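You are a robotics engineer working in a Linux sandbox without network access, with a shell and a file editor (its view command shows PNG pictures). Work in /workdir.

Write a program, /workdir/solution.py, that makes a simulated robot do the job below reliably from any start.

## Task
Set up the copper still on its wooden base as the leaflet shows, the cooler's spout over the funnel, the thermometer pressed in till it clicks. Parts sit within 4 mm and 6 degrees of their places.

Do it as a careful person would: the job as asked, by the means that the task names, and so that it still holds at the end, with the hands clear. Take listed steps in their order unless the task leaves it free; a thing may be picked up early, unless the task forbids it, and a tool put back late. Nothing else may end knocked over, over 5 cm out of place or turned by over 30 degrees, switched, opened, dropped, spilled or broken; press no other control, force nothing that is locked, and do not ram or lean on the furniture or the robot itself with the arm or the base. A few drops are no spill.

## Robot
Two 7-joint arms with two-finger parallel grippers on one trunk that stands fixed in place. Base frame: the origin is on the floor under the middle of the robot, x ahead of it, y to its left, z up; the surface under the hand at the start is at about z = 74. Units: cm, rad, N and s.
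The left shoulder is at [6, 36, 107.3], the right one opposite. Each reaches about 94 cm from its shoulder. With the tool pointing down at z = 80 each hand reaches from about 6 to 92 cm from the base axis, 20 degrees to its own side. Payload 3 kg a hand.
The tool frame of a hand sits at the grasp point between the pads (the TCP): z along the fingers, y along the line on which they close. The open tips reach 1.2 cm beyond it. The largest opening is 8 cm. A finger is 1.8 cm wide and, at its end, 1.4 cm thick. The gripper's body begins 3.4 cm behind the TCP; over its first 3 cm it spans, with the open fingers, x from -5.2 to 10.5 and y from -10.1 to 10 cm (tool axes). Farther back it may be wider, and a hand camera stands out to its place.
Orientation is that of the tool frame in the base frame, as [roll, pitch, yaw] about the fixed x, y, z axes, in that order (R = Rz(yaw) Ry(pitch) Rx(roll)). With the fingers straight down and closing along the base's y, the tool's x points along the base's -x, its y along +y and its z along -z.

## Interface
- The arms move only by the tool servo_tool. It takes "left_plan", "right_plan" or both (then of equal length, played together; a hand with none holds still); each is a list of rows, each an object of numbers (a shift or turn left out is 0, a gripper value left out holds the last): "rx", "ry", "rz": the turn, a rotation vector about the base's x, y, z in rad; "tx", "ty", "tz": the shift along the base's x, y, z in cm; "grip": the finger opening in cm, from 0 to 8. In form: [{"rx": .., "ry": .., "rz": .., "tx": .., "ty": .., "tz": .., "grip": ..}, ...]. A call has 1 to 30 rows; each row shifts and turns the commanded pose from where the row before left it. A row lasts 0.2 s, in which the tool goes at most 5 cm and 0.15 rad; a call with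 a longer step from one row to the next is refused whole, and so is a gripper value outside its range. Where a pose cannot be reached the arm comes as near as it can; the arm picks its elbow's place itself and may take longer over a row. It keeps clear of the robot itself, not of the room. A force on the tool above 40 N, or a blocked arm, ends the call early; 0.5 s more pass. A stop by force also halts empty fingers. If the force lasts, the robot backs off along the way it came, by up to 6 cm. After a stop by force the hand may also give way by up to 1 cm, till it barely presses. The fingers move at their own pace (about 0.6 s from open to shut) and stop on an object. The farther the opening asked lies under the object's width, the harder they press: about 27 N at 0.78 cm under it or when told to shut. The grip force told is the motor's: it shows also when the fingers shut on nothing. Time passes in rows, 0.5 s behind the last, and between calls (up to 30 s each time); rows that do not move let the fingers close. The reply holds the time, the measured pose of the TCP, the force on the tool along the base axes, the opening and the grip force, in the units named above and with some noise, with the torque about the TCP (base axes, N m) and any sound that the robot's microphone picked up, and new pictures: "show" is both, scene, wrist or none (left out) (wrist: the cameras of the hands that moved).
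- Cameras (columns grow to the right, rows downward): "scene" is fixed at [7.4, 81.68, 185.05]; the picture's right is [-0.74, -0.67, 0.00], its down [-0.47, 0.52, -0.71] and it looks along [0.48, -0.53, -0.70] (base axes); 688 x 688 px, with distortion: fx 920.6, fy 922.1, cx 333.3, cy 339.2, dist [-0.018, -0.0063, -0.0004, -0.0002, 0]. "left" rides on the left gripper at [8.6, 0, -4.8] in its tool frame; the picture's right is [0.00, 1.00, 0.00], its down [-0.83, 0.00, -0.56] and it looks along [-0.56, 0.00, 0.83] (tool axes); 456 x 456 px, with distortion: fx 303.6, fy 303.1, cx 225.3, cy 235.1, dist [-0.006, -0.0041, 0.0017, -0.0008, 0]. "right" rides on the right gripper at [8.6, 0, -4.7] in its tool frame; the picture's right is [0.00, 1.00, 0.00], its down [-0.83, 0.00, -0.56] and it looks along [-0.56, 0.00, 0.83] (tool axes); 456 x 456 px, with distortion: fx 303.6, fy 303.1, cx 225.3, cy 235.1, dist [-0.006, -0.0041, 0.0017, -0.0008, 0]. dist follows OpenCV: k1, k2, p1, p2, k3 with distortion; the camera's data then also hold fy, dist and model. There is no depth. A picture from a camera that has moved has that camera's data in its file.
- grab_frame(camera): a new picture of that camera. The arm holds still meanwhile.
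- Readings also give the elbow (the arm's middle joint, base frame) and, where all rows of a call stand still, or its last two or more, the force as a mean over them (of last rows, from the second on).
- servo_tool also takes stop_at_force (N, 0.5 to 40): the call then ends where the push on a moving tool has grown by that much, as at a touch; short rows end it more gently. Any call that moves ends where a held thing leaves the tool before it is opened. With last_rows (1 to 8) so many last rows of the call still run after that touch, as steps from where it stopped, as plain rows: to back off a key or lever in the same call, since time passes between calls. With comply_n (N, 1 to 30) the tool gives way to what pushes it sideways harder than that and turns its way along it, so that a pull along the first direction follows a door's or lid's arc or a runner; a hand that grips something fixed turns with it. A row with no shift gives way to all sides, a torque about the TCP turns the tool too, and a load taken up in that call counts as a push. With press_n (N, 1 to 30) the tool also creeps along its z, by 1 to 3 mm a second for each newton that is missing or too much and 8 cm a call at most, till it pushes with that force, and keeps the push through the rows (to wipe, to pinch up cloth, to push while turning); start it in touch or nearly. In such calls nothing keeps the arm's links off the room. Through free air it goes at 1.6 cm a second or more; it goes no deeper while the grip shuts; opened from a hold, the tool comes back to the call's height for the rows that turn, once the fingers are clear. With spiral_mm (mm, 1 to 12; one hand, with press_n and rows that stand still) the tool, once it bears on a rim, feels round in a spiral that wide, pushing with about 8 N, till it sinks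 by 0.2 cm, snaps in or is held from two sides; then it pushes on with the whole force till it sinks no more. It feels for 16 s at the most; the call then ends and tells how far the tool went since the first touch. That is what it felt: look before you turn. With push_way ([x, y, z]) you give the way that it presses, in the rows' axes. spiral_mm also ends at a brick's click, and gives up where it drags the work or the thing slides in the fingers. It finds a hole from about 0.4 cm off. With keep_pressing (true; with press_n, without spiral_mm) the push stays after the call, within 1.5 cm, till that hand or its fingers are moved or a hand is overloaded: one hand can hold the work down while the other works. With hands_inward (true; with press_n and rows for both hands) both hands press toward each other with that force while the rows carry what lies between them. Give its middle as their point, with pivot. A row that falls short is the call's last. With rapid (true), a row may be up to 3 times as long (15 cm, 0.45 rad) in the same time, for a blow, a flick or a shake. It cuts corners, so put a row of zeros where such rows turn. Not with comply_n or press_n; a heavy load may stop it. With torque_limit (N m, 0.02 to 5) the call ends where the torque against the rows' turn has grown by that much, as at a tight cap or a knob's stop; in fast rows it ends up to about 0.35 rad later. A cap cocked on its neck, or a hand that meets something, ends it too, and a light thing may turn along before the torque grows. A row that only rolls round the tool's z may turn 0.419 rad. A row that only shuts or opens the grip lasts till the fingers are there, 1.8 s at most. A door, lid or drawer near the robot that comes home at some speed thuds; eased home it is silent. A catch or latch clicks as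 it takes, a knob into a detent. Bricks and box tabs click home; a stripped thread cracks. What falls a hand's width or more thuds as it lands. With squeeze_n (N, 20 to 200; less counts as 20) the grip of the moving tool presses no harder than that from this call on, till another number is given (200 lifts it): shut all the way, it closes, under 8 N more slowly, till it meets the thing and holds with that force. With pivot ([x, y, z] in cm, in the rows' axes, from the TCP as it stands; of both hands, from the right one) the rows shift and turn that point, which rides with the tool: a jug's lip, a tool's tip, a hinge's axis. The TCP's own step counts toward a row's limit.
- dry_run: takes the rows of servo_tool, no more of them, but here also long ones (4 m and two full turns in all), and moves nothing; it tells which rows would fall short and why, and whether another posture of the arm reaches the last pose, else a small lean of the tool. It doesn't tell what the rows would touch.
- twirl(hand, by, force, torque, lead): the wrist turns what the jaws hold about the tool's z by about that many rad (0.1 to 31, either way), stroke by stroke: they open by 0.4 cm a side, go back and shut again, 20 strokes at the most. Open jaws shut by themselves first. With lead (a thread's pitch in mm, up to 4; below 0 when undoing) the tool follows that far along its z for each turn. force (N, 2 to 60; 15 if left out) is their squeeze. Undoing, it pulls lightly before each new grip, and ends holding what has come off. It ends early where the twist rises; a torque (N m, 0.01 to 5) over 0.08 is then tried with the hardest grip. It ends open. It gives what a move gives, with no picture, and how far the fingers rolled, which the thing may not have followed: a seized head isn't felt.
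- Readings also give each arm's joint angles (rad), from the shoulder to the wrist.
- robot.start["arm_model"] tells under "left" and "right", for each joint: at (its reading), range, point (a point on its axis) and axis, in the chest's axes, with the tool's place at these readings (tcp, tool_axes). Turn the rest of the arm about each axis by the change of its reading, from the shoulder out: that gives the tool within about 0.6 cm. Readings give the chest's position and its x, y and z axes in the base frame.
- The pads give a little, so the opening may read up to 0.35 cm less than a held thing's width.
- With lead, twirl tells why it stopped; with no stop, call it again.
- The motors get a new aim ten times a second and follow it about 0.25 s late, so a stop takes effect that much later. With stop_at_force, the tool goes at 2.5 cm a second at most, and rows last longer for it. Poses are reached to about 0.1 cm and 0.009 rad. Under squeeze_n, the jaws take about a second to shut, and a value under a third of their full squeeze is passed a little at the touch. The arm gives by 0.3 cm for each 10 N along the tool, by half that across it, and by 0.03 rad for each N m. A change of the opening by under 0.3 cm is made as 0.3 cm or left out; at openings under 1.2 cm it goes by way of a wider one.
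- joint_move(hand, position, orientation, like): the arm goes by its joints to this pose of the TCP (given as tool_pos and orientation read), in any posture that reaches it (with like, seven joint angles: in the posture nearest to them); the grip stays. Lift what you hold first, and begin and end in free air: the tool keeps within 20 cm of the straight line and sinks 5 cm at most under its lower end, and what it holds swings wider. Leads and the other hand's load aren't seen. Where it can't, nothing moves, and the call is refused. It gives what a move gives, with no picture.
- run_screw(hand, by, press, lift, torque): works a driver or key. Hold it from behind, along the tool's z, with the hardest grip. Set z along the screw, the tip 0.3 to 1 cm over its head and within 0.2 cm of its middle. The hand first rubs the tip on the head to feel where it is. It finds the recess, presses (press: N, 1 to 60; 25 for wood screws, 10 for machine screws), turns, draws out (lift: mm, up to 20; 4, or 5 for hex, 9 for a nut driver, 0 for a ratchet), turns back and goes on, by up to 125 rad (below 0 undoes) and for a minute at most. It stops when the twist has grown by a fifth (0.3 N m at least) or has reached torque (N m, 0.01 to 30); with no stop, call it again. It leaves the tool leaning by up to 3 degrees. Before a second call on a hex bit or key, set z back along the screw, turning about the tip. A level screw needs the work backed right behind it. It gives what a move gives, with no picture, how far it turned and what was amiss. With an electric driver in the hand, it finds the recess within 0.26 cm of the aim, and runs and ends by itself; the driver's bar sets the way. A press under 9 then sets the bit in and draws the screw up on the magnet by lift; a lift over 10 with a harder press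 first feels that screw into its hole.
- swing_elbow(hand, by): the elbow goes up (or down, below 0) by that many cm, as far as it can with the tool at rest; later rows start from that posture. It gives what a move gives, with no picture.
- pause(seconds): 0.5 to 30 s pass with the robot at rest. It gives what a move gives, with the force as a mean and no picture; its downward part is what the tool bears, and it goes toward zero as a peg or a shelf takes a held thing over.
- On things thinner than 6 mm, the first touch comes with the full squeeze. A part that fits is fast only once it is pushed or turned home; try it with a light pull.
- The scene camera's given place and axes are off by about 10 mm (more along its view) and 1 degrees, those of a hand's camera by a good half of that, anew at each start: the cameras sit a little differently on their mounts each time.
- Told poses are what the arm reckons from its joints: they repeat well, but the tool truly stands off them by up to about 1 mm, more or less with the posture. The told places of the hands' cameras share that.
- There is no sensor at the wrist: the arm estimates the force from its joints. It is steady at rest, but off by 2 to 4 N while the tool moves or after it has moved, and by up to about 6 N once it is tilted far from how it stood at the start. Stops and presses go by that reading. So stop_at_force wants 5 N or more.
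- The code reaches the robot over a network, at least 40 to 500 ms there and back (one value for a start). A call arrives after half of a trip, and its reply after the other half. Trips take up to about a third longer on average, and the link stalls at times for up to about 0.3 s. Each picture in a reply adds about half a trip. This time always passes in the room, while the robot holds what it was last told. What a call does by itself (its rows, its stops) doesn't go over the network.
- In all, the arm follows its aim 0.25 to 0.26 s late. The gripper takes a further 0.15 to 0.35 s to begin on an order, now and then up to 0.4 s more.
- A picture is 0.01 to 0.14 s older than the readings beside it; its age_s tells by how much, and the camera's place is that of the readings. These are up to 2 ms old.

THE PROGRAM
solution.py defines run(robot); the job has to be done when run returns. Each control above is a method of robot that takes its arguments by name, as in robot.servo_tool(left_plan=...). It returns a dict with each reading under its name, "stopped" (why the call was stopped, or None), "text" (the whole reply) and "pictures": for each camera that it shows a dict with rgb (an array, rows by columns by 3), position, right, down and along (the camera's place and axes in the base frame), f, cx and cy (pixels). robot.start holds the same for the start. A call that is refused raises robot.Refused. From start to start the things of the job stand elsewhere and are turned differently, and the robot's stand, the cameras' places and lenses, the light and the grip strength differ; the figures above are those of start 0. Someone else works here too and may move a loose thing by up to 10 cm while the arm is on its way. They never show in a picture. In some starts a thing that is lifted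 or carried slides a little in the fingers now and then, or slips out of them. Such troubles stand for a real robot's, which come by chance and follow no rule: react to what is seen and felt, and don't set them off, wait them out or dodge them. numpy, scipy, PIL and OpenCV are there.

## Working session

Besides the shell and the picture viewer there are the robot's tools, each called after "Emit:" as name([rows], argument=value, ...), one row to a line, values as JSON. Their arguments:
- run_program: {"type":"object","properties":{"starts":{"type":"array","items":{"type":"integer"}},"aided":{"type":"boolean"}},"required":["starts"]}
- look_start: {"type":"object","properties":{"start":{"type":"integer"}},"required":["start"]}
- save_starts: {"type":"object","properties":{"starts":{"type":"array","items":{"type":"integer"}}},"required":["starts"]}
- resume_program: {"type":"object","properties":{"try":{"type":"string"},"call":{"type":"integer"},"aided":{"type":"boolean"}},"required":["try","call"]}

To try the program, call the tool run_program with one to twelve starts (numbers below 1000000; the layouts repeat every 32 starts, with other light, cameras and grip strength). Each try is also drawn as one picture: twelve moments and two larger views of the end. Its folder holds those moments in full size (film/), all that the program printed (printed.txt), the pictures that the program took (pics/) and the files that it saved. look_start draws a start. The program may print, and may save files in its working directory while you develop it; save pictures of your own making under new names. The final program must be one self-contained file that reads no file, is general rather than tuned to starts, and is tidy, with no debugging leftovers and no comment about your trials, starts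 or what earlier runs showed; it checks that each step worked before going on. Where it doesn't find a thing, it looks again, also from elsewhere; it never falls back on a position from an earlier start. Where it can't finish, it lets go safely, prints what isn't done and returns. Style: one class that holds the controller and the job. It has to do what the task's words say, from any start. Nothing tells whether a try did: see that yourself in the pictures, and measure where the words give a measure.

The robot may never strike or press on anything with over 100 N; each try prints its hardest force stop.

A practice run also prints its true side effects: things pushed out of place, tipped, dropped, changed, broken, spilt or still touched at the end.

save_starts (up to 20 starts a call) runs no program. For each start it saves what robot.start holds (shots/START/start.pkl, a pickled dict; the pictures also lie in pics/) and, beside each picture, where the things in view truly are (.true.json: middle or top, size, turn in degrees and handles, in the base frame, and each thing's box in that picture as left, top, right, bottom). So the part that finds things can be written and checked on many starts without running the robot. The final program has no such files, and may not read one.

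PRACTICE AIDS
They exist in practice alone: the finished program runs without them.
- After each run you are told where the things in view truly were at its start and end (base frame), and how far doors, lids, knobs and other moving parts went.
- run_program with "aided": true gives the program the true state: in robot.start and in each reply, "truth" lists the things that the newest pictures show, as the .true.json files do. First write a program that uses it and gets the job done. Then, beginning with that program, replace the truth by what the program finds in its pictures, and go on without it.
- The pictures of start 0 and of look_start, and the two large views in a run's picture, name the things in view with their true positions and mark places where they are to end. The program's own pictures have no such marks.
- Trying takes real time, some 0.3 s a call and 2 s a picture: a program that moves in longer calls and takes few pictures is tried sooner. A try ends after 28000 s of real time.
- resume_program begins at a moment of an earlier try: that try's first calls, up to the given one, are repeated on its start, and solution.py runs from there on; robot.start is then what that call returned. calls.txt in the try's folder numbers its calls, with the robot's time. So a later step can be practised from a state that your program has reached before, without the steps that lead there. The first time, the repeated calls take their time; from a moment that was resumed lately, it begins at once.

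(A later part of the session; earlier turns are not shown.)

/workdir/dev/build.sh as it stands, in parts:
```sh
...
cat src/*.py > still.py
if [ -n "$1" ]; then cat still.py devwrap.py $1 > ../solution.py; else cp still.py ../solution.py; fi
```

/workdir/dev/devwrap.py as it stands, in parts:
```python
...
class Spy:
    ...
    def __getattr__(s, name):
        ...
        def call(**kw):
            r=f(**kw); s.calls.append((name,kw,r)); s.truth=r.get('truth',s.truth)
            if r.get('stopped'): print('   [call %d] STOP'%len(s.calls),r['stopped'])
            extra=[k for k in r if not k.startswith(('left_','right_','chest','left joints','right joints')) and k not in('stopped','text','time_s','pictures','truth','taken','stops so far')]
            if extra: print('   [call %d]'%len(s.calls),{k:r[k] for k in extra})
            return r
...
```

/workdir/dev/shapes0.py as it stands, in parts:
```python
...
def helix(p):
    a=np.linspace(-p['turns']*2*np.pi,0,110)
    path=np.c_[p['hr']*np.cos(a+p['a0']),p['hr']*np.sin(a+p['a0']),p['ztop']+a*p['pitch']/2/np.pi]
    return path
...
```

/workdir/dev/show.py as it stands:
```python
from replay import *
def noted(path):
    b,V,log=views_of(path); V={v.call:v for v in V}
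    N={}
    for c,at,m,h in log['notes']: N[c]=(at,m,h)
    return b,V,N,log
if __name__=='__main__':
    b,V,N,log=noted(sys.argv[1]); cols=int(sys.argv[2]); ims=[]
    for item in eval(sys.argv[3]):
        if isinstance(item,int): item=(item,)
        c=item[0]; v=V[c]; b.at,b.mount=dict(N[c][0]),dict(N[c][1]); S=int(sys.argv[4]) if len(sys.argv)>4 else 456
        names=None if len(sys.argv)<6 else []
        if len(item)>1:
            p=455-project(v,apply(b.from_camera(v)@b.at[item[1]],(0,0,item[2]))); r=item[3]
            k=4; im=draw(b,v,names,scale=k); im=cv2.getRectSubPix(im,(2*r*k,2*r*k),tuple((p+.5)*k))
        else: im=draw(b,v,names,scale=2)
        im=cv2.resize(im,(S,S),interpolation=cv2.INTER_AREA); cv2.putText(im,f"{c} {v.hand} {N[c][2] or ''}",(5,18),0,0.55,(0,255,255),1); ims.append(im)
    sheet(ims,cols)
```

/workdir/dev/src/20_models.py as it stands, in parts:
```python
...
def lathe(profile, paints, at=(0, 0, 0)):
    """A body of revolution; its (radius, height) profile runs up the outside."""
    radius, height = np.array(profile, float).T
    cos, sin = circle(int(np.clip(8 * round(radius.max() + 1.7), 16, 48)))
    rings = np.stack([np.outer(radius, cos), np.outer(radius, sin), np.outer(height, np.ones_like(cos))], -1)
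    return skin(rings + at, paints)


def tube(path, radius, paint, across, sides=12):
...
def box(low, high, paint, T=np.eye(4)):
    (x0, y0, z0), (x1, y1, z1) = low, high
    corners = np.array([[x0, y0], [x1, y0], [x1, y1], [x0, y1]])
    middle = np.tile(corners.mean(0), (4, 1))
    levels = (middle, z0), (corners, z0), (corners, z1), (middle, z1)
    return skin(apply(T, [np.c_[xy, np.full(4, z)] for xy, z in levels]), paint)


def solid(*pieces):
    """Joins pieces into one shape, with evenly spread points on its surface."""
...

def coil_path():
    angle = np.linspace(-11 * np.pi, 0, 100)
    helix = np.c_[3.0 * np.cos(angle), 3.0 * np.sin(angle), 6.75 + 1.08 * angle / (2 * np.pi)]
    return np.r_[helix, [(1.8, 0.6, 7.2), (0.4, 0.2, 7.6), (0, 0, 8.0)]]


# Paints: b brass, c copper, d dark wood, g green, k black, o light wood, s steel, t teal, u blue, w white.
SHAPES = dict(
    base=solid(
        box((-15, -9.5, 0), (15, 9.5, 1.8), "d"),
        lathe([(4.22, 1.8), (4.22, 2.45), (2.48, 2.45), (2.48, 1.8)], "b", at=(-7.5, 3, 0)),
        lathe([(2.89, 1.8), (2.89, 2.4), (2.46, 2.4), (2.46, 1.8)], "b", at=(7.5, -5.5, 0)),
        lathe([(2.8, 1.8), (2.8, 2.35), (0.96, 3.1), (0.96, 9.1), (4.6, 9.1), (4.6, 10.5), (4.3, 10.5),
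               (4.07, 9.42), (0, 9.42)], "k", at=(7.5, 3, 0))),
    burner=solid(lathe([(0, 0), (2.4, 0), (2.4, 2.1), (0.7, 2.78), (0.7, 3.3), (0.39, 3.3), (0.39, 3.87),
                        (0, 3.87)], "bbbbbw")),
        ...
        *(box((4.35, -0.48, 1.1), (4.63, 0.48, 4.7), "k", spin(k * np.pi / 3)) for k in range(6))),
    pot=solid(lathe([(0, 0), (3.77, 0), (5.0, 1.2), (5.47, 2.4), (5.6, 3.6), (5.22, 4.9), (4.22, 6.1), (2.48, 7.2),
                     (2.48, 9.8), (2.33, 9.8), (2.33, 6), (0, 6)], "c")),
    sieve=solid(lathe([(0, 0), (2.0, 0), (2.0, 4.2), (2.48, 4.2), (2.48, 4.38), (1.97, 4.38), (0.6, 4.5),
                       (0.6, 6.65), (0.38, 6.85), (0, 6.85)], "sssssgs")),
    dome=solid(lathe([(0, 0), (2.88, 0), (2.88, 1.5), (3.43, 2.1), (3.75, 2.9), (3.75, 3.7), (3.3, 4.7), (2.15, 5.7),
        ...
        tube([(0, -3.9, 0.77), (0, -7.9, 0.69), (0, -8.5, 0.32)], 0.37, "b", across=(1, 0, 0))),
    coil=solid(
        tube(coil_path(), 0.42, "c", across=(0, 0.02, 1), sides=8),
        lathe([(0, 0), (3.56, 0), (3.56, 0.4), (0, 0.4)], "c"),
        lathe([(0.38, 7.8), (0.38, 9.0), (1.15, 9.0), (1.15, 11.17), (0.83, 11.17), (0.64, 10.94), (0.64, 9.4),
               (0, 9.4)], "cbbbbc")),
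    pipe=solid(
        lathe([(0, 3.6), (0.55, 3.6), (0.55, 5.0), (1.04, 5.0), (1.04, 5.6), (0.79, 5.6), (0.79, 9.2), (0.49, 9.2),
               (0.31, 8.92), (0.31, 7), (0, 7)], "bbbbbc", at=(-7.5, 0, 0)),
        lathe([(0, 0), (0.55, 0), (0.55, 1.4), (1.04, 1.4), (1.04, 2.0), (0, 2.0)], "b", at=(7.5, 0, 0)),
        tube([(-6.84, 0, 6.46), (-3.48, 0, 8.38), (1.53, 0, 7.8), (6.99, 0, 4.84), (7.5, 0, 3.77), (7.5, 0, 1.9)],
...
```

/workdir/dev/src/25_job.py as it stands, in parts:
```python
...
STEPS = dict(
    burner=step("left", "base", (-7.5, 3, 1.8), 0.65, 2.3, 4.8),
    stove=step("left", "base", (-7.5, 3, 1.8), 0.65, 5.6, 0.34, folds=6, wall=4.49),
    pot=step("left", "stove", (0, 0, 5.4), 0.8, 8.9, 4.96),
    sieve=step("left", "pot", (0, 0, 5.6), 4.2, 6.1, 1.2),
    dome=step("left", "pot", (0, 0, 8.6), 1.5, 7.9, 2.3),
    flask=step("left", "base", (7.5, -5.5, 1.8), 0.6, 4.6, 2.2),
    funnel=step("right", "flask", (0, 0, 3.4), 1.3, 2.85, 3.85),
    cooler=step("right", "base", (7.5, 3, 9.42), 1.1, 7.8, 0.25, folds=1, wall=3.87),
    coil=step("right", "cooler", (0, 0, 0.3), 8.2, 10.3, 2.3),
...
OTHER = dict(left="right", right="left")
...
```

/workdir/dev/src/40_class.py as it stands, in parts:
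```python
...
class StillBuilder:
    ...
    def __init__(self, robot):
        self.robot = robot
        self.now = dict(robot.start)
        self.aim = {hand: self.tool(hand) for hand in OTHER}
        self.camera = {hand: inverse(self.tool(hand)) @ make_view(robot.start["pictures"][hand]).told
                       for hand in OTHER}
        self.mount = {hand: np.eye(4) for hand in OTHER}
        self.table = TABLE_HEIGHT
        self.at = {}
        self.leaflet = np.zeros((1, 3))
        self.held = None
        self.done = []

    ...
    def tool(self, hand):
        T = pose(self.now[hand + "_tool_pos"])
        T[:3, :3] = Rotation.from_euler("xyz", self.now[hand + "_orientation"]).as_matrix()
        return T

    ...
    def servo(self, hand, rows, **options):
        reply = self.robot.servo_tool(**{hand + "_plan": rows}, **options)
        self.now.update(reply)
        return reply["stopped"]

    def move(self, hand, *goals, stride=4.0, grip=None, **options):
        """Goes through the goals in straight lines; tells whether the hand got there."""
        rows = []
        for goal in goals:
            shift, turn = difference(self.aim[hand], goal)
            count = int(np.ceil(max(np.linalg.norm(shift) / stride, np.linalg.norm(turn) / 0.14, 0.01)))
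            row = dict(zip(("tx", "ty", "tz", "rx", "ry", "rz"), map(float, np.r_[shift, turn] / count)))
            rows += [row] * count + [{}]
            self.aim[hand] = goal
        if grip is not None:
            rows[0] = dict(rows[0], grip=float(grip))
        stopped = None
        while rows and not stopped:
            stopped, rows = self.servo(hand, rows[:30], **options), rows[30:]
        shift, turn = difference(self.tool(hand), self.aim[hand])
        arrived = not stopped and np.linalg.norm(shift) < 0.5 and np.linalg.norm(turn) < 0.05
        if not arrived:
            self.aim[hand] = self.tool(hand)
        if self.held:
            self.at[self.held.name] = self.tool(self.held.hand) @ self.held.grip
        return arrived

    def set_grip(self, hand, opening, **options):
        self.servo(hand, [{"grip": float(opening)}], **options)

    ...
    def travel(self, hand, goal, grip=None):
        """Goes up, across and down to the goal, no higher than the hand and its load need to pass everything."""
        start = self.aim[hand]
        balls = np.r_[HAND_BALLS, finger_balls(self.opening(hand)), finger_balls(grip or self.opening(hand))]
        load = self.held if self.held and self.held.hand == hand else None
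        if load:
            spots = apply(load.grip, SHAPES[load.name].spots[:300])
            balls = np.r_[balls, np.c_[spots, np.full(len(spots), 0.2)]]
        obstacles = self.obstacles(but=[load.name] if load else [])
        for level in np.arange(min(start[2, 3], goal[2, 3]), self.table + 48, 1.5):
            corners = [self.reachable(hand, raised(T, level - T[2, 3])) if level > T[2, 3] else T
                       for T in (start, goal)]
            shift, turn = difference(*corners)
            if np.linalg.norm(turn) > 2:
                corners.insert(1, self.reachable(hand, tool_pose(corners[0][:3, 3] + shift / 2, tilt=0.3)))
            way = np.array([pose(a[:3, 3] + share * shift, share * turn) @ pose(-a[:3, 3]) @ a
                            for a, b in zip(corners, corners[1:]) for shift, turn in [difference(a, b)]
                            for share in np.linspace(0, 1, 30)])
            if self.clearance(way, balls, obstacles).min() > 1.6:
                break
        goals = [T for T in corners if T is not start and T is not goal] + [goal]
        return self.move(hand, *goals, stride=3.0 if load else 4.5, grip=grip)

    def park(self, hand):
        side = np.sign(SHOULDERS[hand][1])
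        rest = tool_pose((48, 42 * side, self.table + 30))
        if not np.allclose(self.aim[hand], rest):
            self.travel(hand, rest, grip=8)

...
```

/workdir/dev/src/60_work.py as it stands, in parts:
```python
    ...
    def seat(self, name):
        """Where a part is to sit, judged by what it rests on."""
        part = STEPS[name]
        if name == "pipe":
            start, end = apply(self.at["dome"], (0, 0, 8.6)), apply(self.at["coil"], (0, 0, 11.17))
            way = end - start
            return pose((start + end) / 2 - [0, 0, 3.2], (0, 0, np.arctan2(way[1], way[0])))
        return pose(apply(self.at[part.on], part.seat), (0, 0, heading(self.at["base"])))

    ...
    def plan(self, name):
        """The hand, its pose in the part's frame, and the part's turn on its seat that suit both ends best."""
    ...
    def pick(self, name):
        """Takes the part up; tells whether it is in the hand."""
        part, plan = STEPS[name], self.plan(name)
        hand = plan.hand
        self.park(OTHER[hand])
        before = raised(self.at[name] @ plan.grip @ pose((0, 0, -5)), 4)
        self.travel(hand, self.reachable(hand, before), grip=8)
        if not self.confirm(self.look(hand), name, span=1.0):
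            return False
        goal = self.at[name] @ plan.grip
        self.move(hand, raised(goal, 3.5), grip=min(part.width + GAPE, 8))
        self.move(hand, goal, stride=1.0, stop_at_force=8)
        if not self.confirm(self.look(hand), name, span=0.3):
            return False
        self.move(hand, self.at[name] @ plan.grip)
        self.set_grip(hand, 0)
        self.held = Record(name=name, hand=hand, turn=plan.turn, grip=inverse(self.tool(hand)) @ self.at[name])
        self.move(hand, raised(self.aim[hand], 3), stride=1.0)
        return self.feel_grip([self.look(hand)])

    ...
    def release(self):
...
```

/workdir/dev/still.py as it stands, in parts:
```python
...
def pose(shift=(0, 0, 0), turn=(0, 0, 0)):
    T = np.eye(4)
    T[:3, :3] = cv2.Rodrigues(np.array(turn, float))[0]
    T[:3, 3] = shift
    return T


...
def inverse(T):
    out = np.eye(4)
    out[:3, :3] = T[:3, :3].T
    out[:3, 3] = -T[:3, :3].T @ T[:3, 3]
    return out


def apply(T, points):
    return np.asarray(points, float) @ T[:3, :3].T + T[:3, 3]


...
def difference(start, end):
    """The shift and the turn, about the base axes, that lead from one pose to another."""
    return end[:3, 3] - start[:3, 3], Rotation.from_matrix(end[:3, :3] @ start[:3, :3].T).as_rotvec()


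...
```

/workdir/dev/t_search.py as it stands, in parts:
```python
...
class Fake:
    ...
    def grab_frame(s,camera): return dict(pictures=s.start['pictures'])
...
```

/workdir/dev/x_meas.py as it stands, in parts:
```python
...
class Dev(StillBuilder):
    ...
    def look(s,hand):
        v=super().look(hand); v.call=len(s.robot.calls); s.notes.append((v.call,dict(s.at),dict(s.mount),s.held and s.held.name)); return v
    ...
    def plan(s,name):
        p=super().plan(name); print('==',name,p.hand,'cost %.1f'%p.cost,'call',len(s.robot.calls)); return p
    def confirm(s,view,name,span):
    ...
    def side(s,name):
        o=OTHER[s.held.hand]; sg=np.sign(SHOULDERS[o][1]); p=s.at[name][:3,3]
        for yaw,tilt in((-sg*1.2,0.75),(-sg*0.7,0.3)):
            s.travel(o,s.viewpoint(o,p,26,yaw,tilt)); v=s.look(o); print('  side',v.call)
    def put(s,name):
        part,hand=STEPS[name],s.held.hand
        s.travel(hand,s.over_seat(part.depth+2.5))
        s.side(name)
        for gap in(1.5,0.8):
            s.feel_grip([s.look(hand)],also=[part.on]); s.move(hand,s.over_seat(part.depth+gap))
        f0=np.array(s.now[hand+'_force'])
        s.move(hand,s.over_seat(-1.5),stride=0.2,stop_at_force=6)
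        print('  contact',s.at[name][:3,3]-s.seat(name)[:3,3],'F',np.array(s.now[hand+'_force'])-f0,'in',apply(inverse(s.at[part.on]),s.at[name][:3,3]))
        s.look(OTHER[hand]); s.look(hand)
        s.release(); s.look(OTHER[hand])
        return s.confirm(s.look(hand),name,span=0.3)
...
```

View /workdir/dev/o.png

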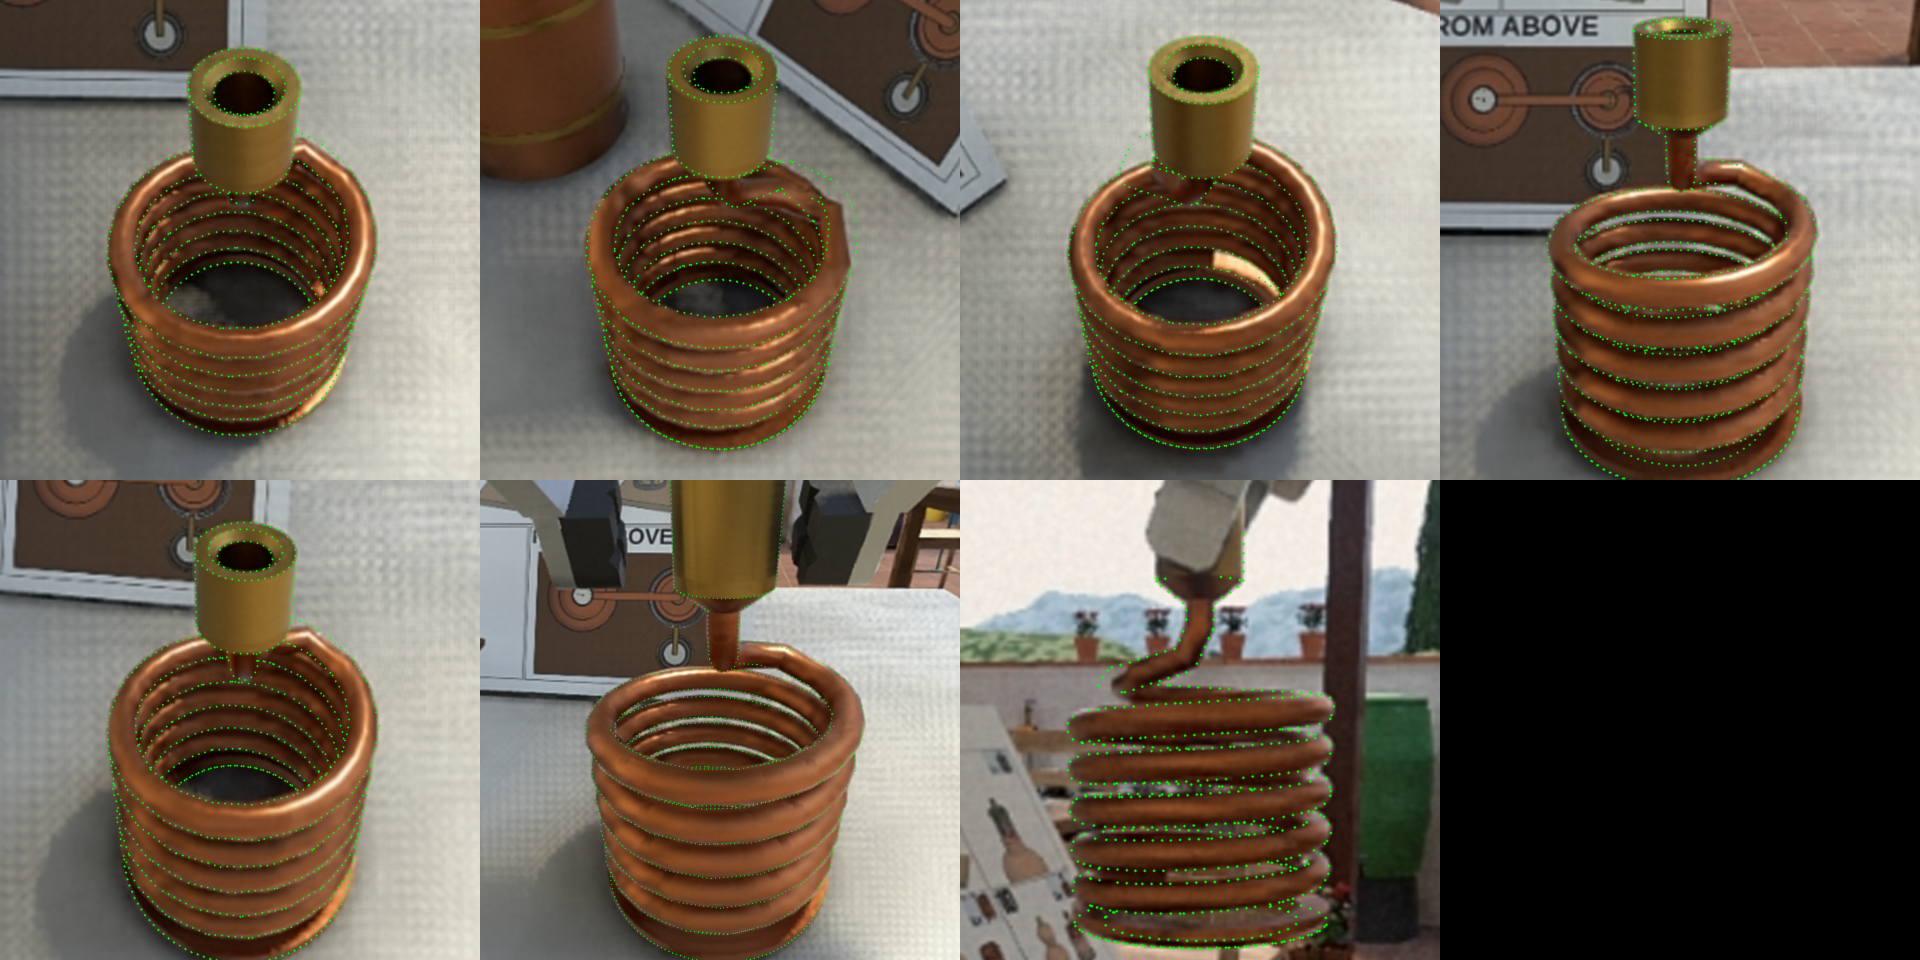

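```bash
cd /workdir/dev && python3 - <<'EOF'
s=open('src/20_models.py').read()
a=s.index('def coil_path'); b=s.index('# Paints:')
s=s[:a]+'''def helix(radius, pitch, top, angles):
    return np.c_[radius * np.cos(angles), radius * np.sin(angles), top + pitch * (angles - angles[-1]) / (2 * np.pi)]


'''+s[b:]
a=s.index('    base=solid('); b=s.index('    burner=solid')
s=s[:a]+'''    base=solid(
        box((-15, -9.48, 0), (15, 9.48, 1.85), "d"),
        lathe([(4.24, 2), (4.24, 2.5), (2.48, 2.5), (2.48, 2)], "b", at=(-7.5, 3, 0)),
        lathe([(2.9, 2), (2.9, 2.54), (2.6, 2.54), (2.48, 2.3), (2.48, 2)], "b", at=(7.5, -5.5, 0)),
        lathe([(2.8, 2), (2.8, 2.42), (0.96, 3.17), (0.96, 9.13), (4.58, 9.13), (4.58, 10.5), (4.22, 10.5),
               (4.05, 10.15), (4.05, 9.5), (0, 9.5)], "k", at=(7.5, 3, 0))),
'''+s[b:]
a=s.index('    coil=solid('); b=s.index('    pipe=solid')
s=s[:a]+'''    coil=solid(
        tube(helix(3.22, 1.08, 6.22, np.linspace(-32, 0.3, 100)), 0.36, "c", across=(0, 0, 1), sides=8),
        tube([(3.08, 0.95, 6.22), (1.2, 2.05, 6.58), (0.25, 0.38, 7.15), (0, 0, 7.95), (0, 0, 8.7)], 0.36, "c",
             across=(1, -0.1, 0), sides=8),
        lathe([(3.54, 0), (3.54, 0.25), (2.75, 0.25), (2.75, 0), (3.54, 0)], "c"),
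        lathe([(0.36, 8.5), (1.14, 9.05), (1.14, 11.2), (0.83, 11.2), (0.63, 10.95), (0.63, 9.4), (0, 9.4)],
              "cbbbbc")),
'''+s[b:]
s=s.replace('''lathe([(0, 0), (3.77, 0), (5.0, 1.2), (5.47, 2.4)''','''lathe([(0, 0), (3.9, 0), (4.2, 0.3), (4.2, 0.8), (5.0, 1.35), (5.47, 2.4)''')
s=s.replace('''lathe([(0, 0), (2.0, 0), (2.0, 4.2), (2.48, 4.2)''','''lathe([(0, 0), (1.9, 0), (2.1, 0.3), (2.1, 4.1), (2.48, 4.1)''').replace('"sssssgs"','"ssssssgs"')
s=s.replace("[(0, 3.6), (0.55, 3.6), (0.55, 5.0)","[(0, 3.6), (0.38, 3.6), (0.55, 3.95), (0.55, 5.0)").replace('"bbbbbc", at=(-7.5','"bbbbbbc", at=(-7.5')
s=s.replace("[(0, 0), (0.55, 0), (0.55, 1.4)","[(0, 0), (0.38, 0), (0.55, 0.35), (0.55, 1.4)")
open('src/20_models.py','w').write(s)

s=open('src/25_job.py').read()
s=s.replace("(-7.5, 3, 1.8), 0.65","(-7.5, 3, 2.0), 0.6").replace("(7.5, -5.5, 1.8)","(7.5, -5.5, 2.0)").replace("(7.5, 3, 9.42), 1.1","(7.5, 3, 9.5), 1.0").replace("(0, 0, 5.4), 0.8","(0, 0, 5.3), 0.9")
open('src/25_job.py','w').write(s)

s=open('src/40_class.py').read()
a=s.index('    def move(self'); b=s.index('    def set_grip')
s=s[:a]+'''    def move(self, hand, *goals, stride=4.0, grip=None, **options):
        """Goes through the goals in straight lines; tells whether the hand got there."""
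        rows = []
        for start, goal in zip((self.tool(hand), *goals), goals):
            shift, turn = difference(start, goal)
            count = int(np.ceil(max(np.linalg.norm(shift) / stride, np.linalg.norm(turn) / 0.14, 0.01)))
            row = dict(zip(("tx", "ty", "tz", "rx", "ry", "rz"), map(float, np.r_[shift, turn] / count)))
            rows += [row] * count + [{}]
        if grip is not None:
            rows[0] = dict(rows[0], grip=float(grip))
        while rows and self.servo(hand, rows[:30], **options):
            rows = rows[30:]
        if self.held:
            self.at[self.held.name] = self.tool(self.held.hand) @ self.held.grip
        return not rows and self.near(hand, goals[-1])

    def near(self, hand, goal):
        shift, turn = difference(self.tool(hand), goal)
        return np.linalg.norm(shift) < 0.5 and np.linalg.norm(turn) < 0.05

'''+s[b:]
s=s.replace('''        reply = self.robot.servo_tool(**{hand + "_plan": rows}, **options)
        self.now.update(reply)
        return reply["stopped"]
''','''        """Plays the rows; tells whether all of them ran."""
        reply = self.robot.servo_tool(**{hand + "_plan": rows}, **options)
        self.now.update(reply)
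        return not reply["stopped"] and "out of reach" not in reply["text"]
''')
s=s.replace('''        self.aim = {hand: self.tool(hand) for hand in OTHER}
''','')
s=s.replace("start = self.aim[hand]","start = self.tool(hand)")
s=s.replace("for level in np.arange(min(start[2, 3], goal[2, 3]), self.table + 48, 1.5):","for level in min(start[2, 3], goal[2, 3]) + np.arange(0, 40, 1.5):")
s=s.replace("if not np.allclose(self.aim[hand], rest):","if not self.near(hand, rest):")
open('src/40_class.py','w').write(s)
s=open('src/60_work.py').read()
s=s.replace("self.aim[hand]","self.tool(hand)").replace("(0, 0, 11.17)","(0, 0, 11.2)")
s=s.replace('''        self.set_grip(hand, 0)
''','''        self.set_grip(hand, 0)
        off = apply(inverse(self.tool(hand)) @ self.at[name], plan.grip[:3, 3])[1]
        self.at[name] = pose(-off * self.tool(hand)[:3, 1]) @ self.at[name]
''')
open('src/60_work.py','w').write(s)
s=open('x_meas.py').read()
s=s.replace("        s.side(name)\n","").replace("s.look(OTHER[hand]); s.look(hand)","s.look(hand)").replace("s.release(); s.look(OTHER[hand])","s.release()")
s=s.replace("'call',len(s.robot.calls))","'call',len(s.robot.calls),'q',np.array(s.now[p.hand+'_joint angles'])[[0,2]])")
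open('x_meas.py','w').write(s)
s=open('devwrap.py').read()
s=s.replace("'stops so far')]","'stops so far') and not k.startswith('stopped')]").replace("r['stopped'])","r['stopped'][:110].replace('the force on the tool changed by as much as was asked','touch').split(';')[0])")
open('devwrap.py','w').write(s)
EOF
./build.sh x_meas.py; python3 -c "import still"
```

```text
(no output)
```

Emit:
run_program(starts=[3])

```text
start 3: the program ran to its end; ended at 380 s after 252 calls; force stops 0; side effects: none; picture: runs/009_start3/film.png
truly, at the start (base frame, cm): still base middle [78.5, 4.3, 79.2], turned -90.0 degrees; spirit burner middle [60.4, 28.3, 75.9], turned -73.0 degrees; stove ring middle [72.1, 28.9, 77.1], turned -97.0 degrees; copper pot middle [93.6, 28.4, 78.9], turned -78.0 degrees; rosemary sieve middle [60.5, 39.5, 77.4], turned -93.0 degrees; copper dome middle [77.4, 43.0, 78.3], turned -110.0 degrees; small flask middle [59.3, 12.1, 76.3], turned -110.0 degrees; small funnel middle [62.4, -2.0, 77.3], turned -107.0 degrees; copper cooler middle [81.7, -18.7, 78.2], turned -73.0 degrees; copper coil middle [82.7, -31.9, 79.6], turned -63.0 degrees; swan neck pipe middle [67.0, -26.0, 80.2], turned -76.0 degrees; thermometer middle [63.9, 3.2, 77.1], turned -107.0 degrees; pipe holder middle [67.0, -26.0, 77.3], turned -76.0 degrees; drilled block middle [63.2, 0.6, 75.5], turned -107.0 degrees
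truly, at the end (base frame, cm): still base middle [78.5, 4.3, 79.2], turned -90.0 degrees; spirit burner middle [81.4, 11.9, 77.9], turned -123.0 degrees; stove ring middle [81.6, 11.8, 79.1], turned -89.0 degrees; copper pot middle [81.6, 11.8, 86.1], turned -96.0 degrees; copper dome middle [81.5, 11.8, 94.4], turned -140.0 degrees; small flask middle [72.9, -3.2, 78.3], turned -69.0 degrees; small funnel middle [72.9, -3.3, 81.0], turned -140.0 degrees; copper cooler middle [79.1, -3.2, 87.7], turned -88.0 degrees; copper coil middle [81.6, -3.2, 89.5], turned -45.0 degrees; swan neck pipe middle [81.6, 4.3, 98.3], turned -90.0 degrees; thermometer middle [80.4, 12.7, 104.0], turned -103.0 degrees; pipe holder middle [67.0, -26.0, 77.3], turned -76.0 degrees
 hand): touch
  contact [0.01 0.08 0.03] F [-0.6 -0.6  1.9] in [7.42 3.01 9.53]
  confirm 189 cooler [81.53 -3.22  9.53] y-88.5 l0.0 d [ 0.01 -0.1   0.  ] e0.78 c0.33 n319
== coil right cost 0.5 call 189 q [ 0.43 -0.09]
  confirm 191 coil [ 82.69 -31.98   0.  ] y-54.8 l0.0 d [-0.02  0.1   0.  ] e0.75 c0.65 n656
  confirm 194 coil [ 82.74 -31.98   0.  ] y-55.5 l0.0 d [ 0.06 -0.    0.  ] e0.76 c0.62 n974
  feel 198 w2.24 d [-0.03 -0.09  0.06] [-0.31  0.07 -0.81] e0.82 n933
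  feel 200 w2.24 d [-0.03 -0.01  0.02] [ 0.2   0.15 -0.81] e0.77 n923 ('cooler', array([-0.01,  0.02,  0.  ]))
  feel 202 w2.24 d [-0.    0.02 -0.02] [ 0.12  0.1  -0.98] e0.78 n947 ('cooler', array([-0.01, -0.01,  0.  ]))
   [call 205] STOP stopped in row 18 (right hand): touch
  contact [-0.01 -0.06  0.11] F [-0.4 -2.5  1.5] in [ 0.06 -0.01  0.41]
  confirm 210 coil [81.77 -3.14  9.94] y-38.9 l0.0 d [ 0.26  0.13 -0.  ] e0.57 c0.28 n338
== pipe right cost 2.5 call 210 q [ 0.43 -0.03]
  confirm 212 pipe [ 66.99 -26.13   1.6 ] y-76.3 l0.0 d [-0.   -0.11  0.  ] e0.91 c0.71 n236
  confirm 215 pipe [ 67.06 -26.09   1.6 ] y-75.9 l0.0 d [0.07 0.03 0.  ] e0.83 c0.65 n305
  feel 219 w1.10 d [-0.07 -0.04  0.06] [-0.98  0.5  -0.32] e0.81 n258
  feel 221 w1.10 d [0.07 0.01 0.03] [ 0.1  -0.36 -0.32] e0.82 n256 ('dome', array([ 0.04, -0.12, -0.  ]))
  feel 223 w1.10 d [ 0.02 -0.03  0.02] [-0.1  -0.09  0.03] e0.83 n258 ('dome', array([ 0.01, -0.01,  0.  ]))
   [call 225] STOP stopped in row 15 (right hand): touch
  contact [ 0.02 -0.    0.08] F [0.4 1.8 0.6] in [ 3.78 -6.37  3.67]
  confirm 230 pipe [81.5   4.22 19.83] y-89.7 l0.0 d [-0.13 -0.04 -0.  ] e0.84 c0.68 n242
== thermometer left cost 0.7 call 230 q [ 0.48 -0.6 ]
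  confirm 233 thermometer [64.01  3.08  0.88] y-106.2 l0.0 d [ 0.07 -0.07  0.  ] e0.90 c0.74 n99
  confirm 236 thermometer [63.96  3.15  0.88] y-106.2 l0.0 d [-0.05  0.07  0.  ] e0.60 c0.42 n148
  feel 240 w3.31 d [ 0.04 -0.08  0.02] [-1.15 -0.36 -0.02] e0.53 n150
  feel 242 w3.31 d [-0.01 -0.03  0.08] [-0.33  0.03 -0.02] e0.63 n150 ('pipe', array([-0.02,  0.1 , -0.  ]))
  feel 244 w3.31 d [-0.16  0.1   0.02] [1.59 1.79 0.01] e0.68 n152 ('pipe', array([-0.02,  0.02, -0.  ]))
   [call 246] STOP stopped in row 11 (left hand): touch
  contact [-0.04  0.04  1.35] F [0.4 0.1 3.4] in [-7.54 -0.04  8.45]
  confirm 251 thermometer [81.19 11.64 28.28] y-89.4 l0.0 d [-0.2  -0.25 -0.  ] e0.34 c0.69 n103
cpu 35
left [-0.4  -0.11 -0.96] [ 0.04 -0.14 -0.1 ]
right [0.57 0.09 0.06] [ 0.23 -0.1   0.77]
```

```bash
cd /workdir/dev && grep -E "==|contact|call .*(heard|reach)" ../runs/009_start3/printed.txt | cut -c1-170; python3 show.py ../runs/009_start3 4 "[210,221,223,226,242,244,247,251]" 480
```

```text
== burner left cost 1.0 call 28 q [ 0.06 -0.19]
  contact [ 0.04  0.01 -0.04] F [-0.3  1.1  1.4] in [-7.51  3.04  1.96]
== stove left cost 0.1 call 48 q [0.18 0.17]
  contact [ 0.05 -0.    0.06] F [-0.5 -1.  -0.5] in [-7.5   3.05  2.06]
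== pot left cost 1.6 call 68 q [0.24 0.03]
  contact [ 0.05  0.03 -0.03] F [ 0.3 -1.4  1.5] in [ 0.06 -0.    5.27]
== sieve left cost 0.5 call 88 q [0.17 0.14]
  contact [0.11 0.04 0.14] F [1.1 0.3 0.9] in [0.09 0.07 5.74]
== dome left cost 0.2 call 108 q [0.23 0.13]
  contact [-0.04 -0.02  0.23] F [0.3 0.9 0. ] in [-0.03 -0.03  8.83]
== flask left cost 1.4 call 128 q [0.19 0.17]
  contact [ 0.02 -0.09  0.14] F [-0.6 -0.2  1.1] in [ 7.59 -5.48  2.14]
== funnel right cost 0.3 call 148 q [ 0.01 -0.14]
  contact [ 0.   -0.05  0.07] F [-0.9  0.9  2. ] in [-0.03 -0.04  3.47]
== cooler right cost 0.4 call 169 q [ 0.47 -0.02]
  contact [0.01 0.08 0.03] F [-0.6 -0.6  1.9] in [7.42 3.01 9.53]
== coil right cost 0.5 call 189 q [ 0.43 -0.09]
  contact [-0.01 -0.06  0.11] F [-0.4 -2.5  1.5] in [ 0.06 -0.01  0.41]
== pipe right cost 2.5 call 210 q [ 0.43 -0.03]
  contact [ 0.02 -0.    0.08] F [0.4 1.8 0.6] in [ 3.78 -6.37  3.67]
== thermometer left cost 0.7 call 230 q [ 0.48 -0.6 ]
  contact [-0.04  0.04  1.35] F [0.4 0.1 3.4] in [-7.54 -0.04  8.45]
```

View /workdir/dev/o.png

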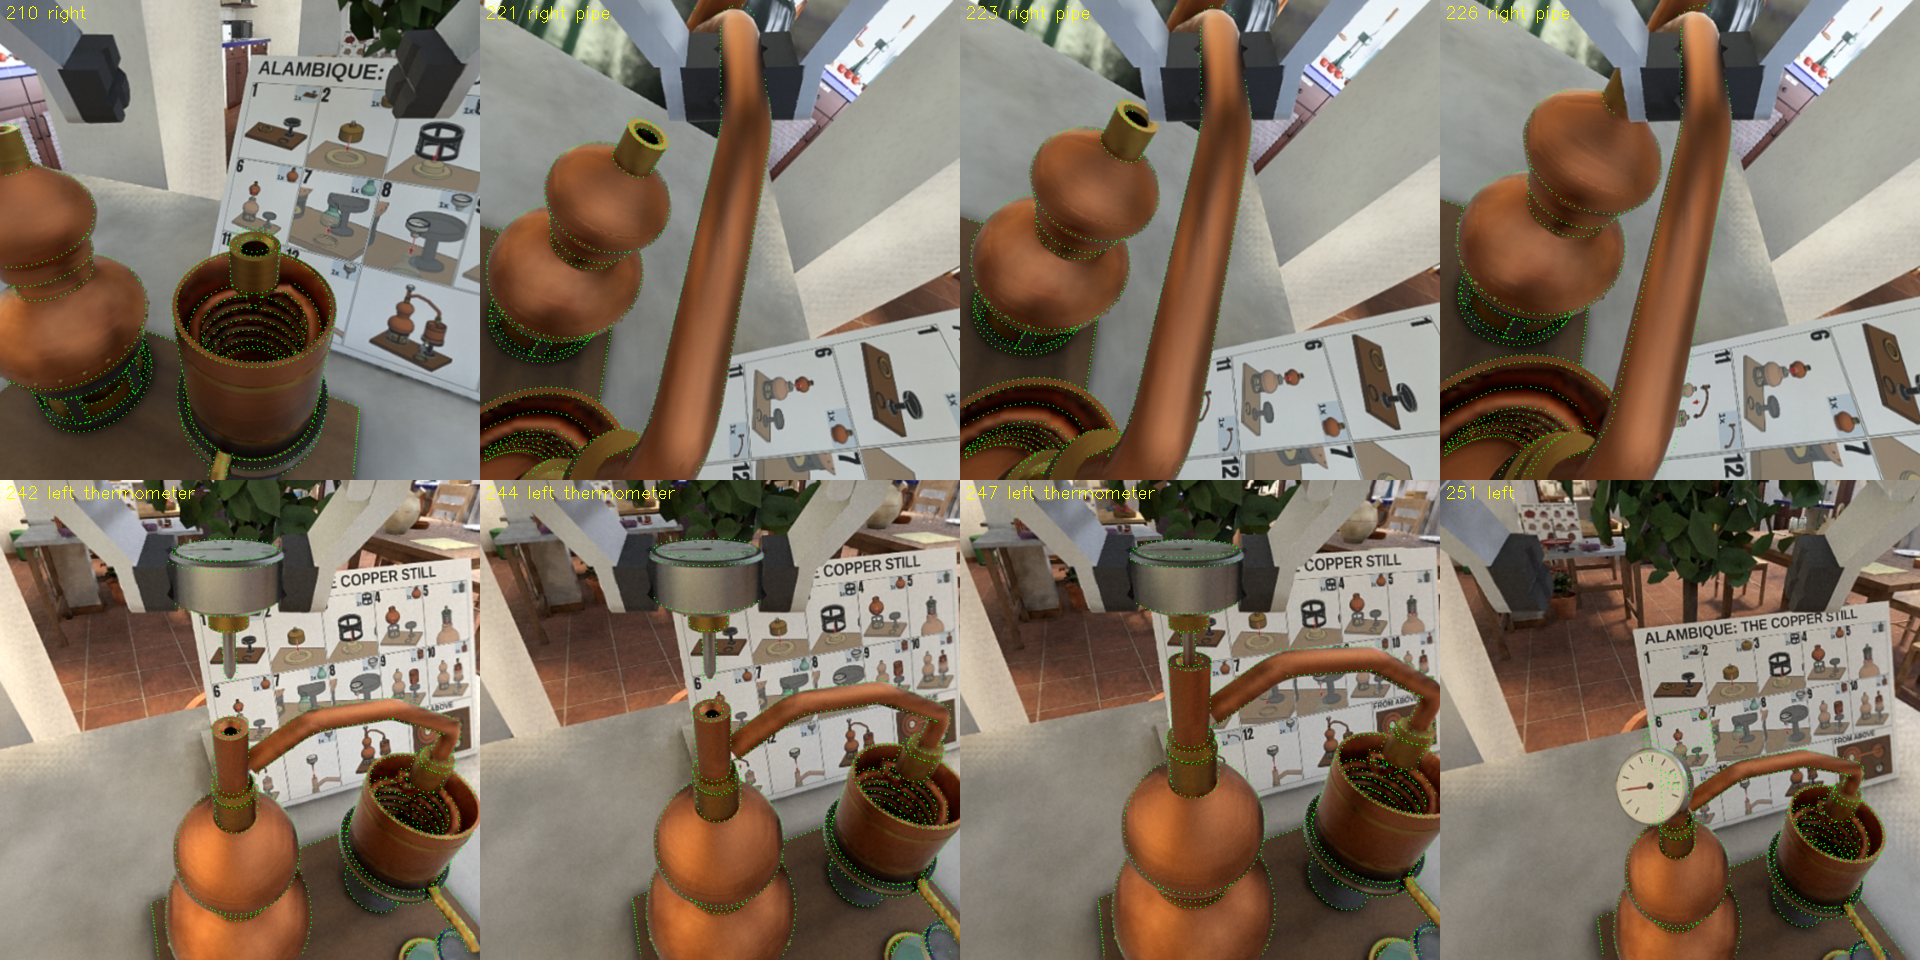

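```bash
cd /workdir/dev && cat > ../solution.py <<'EOF'
import numpy as np
np.set_printoptions(suppress=True,precision=2)
def run(robot):
    r=robot.pause(seconds=0.5); z0=r['left_tool_pos'][2]; f0=np.array(r['left_force']); print(r['left_tool_pos'],f0)
    r=robot.servo_tool(left_plan=[dict(tz=-0.3)]*4+[{}]); c=-1.2
    for k in range(24):
        r=robot.servo_tool(left_plan=[dict(tz=-0.1),{},{}],show='wrist' if k%6==5 else 'none'); c-=.1
        f=np.array(r['left_force'])-f0
        print('%.2f %.2f'%(c,r['left_tool_pos'][2]-z0),f,r['left_gripper_width'],r.get('heard',''),r['stopped'] or '')
        if f[2]>33 or r['stopped']: break
    robot.grab_frame(camera='left')
    robot.servo_tool(left_plan=[dict(tz=0.6),{}])
    robot.servo_tool(left_plan=[dict(grip=5)])
    robot.servo_tool(left_plan=[dict(tz=1.5)]*3+[{}],show='wrist')
EOF
sed -n 243,248p ../runs/009_start3/calls.txt
```

```text
243 367.5 s servo_tool
244 367.7 s grab_frame
245 369.0 s servo_tool
246 371.8 s servo_tool
247 372.1 s grab_frame
248 373.4 s servo_tool
```

Emit:
resume_program(try="runs/009_start3", call=245)

```text
start 3: the program ran to its end; ended at 408 s after 30 calls; force stops 0; side effects: none; picture: runs/010_start3/film.png
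truly, at the start (base frame, cm): still base middle [78.5, 4.3, 79.2], turned -90.0 degrees; spirit burner middle [60.4, 28.3, 75.9], turned -73.0 degrees; stove ring middle [72.1, 28.9, 77.1], turned -97.0 degrees; copper pot middle [93.6, 28.4, 78.9], turned -78.0 degrees; rosemary sieve middle [60.5, 39.5, 77.4], turned -93.0 degrees; copper dome middle [77.4, 43.0, 78.3], turned -110.0 degrees; small flask middle [59.3, 12.1, 76.3], turned -110.0 degrees; small funnel middle [62.4, -2.0, 77.3], turned -107.0 degrees; copper cooler middle [81.7, -18.7, 78.2], turned -73.0 degrees; copper coil middle [82.7, -31.9, 79.6], turned -63.0 degrees; swan neck pipe middle [67.0, -26.0, 80.2], turned -76.0 degrees; thermometer middle [63.9, 3.2, 77.1], turned -107.0 degrees; pipe holder middle [67.0, -26.0, 77.3], turned -76.0 degrees; drilled block middle [63.2, 0.6, 75.5], turned -107.0 degrees
truly, at the end (base frame, cm): still base middle [78.5, 4.3, 79.2], turned -90.0 degrees; spirit burner middle [81.4, 11.9, 77.9], turned -123.0 degrees; stove ring middle [81.6, 11.8, 79.1], turned -89.0 degrees; copper pot middle [81.6, 11.8, 86.1], turned -96.0 degrees; copper dome middle [81.5, 11.8, 94.4], turned -140.0 degrees; small flask middle [72.9, -3.2, 78.3], turned -69.0 degrees; small funnel middle [72.9, -3.3, 81.0], turned -140.0 degrees; copper cooler middle [79.1, -3.2, 87.7], turned -88.0 degrees; copper coil middle [81.6, -3.2, 89.5], turned -45.0 degrees; swan neck pipe middle [81.5, 4.3, 98.3], turned -90.0 degrees; thermometer middle [81.5, 11.8, 103.0], turned -90.0 degrees; pipe holder middle [67.0, -26.0, 77.3], turned -76.0 degrees; drilled block middle [63.2, 0.6, 75.5], turned -107.0 degrees; leaflet middle [103.6, -12.7, 87.3], turned -92.0 degrees
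[81.45, 11.89, 107.68] [ 0.  -0.5 -1.1]
-1.30 -1.35 [-0.7  0.7  1.7] 3.31  
-1.40 -1.42 [-0.5  0.9  2.4] 3.31  
-1.50 -1.47 [-0.3  0.8  3.3] 3.31  
-1.60 -1.50 [-0.1  0.8  3.9] 3.31  
-1.70 -1.57 [-0.3  0.7  5.1] 3.31  
-1.80 -1.60 [-0.3  0.8  5.5] 3.31  
-1.90 -1.66 [-0.3  0.7  6.4] 3.31  
-2.00 -1.94 [0.3 1.  2.6] 3.31  
-2.10 -2.00 [0.2 1.  3.4] 3.31  
-2.20 -2.20 [0.5 0.6 3.7] 3.31  
-2.30 -2.20 [0.5 0.5 4.6] 3.31  
-2.40 -2.23 [0.4 0.8 5.6] 3.31  
-2.50 -2.24 [0.2 0.9 6.7] 3.31  
-2.60 -2.25 [0.1 0.8 7.2] 3.31  
-2.70 -2.30 [0.1 0.9 8.7] 3.31  
-2.80 -2.34 [0.1 0.8 9.5] 3.31  
-2.90 -2.35 [ 0.1  0.8 10.1] 3.31  
-3.00 -2.40 [-0.1  0.9 11.4] 3.31  
-3.10 -2.43 [-0.1  0.8 12.5] 3.31  
-3.20 -2.47 [-0.4  0.8 13.8] 3.31  
-3.30 -2.92 [ 1.1 -0.1  8.6] 3.31 snap 
-3.40 -2.93 [ 0.6  0.  10.9] 3.31  
-3.50 -2.93 [ 0.4  0.1 12.2] 3.31  
-3.60 -2.93 [ 0.3  0.1 13.5] 3.31
```

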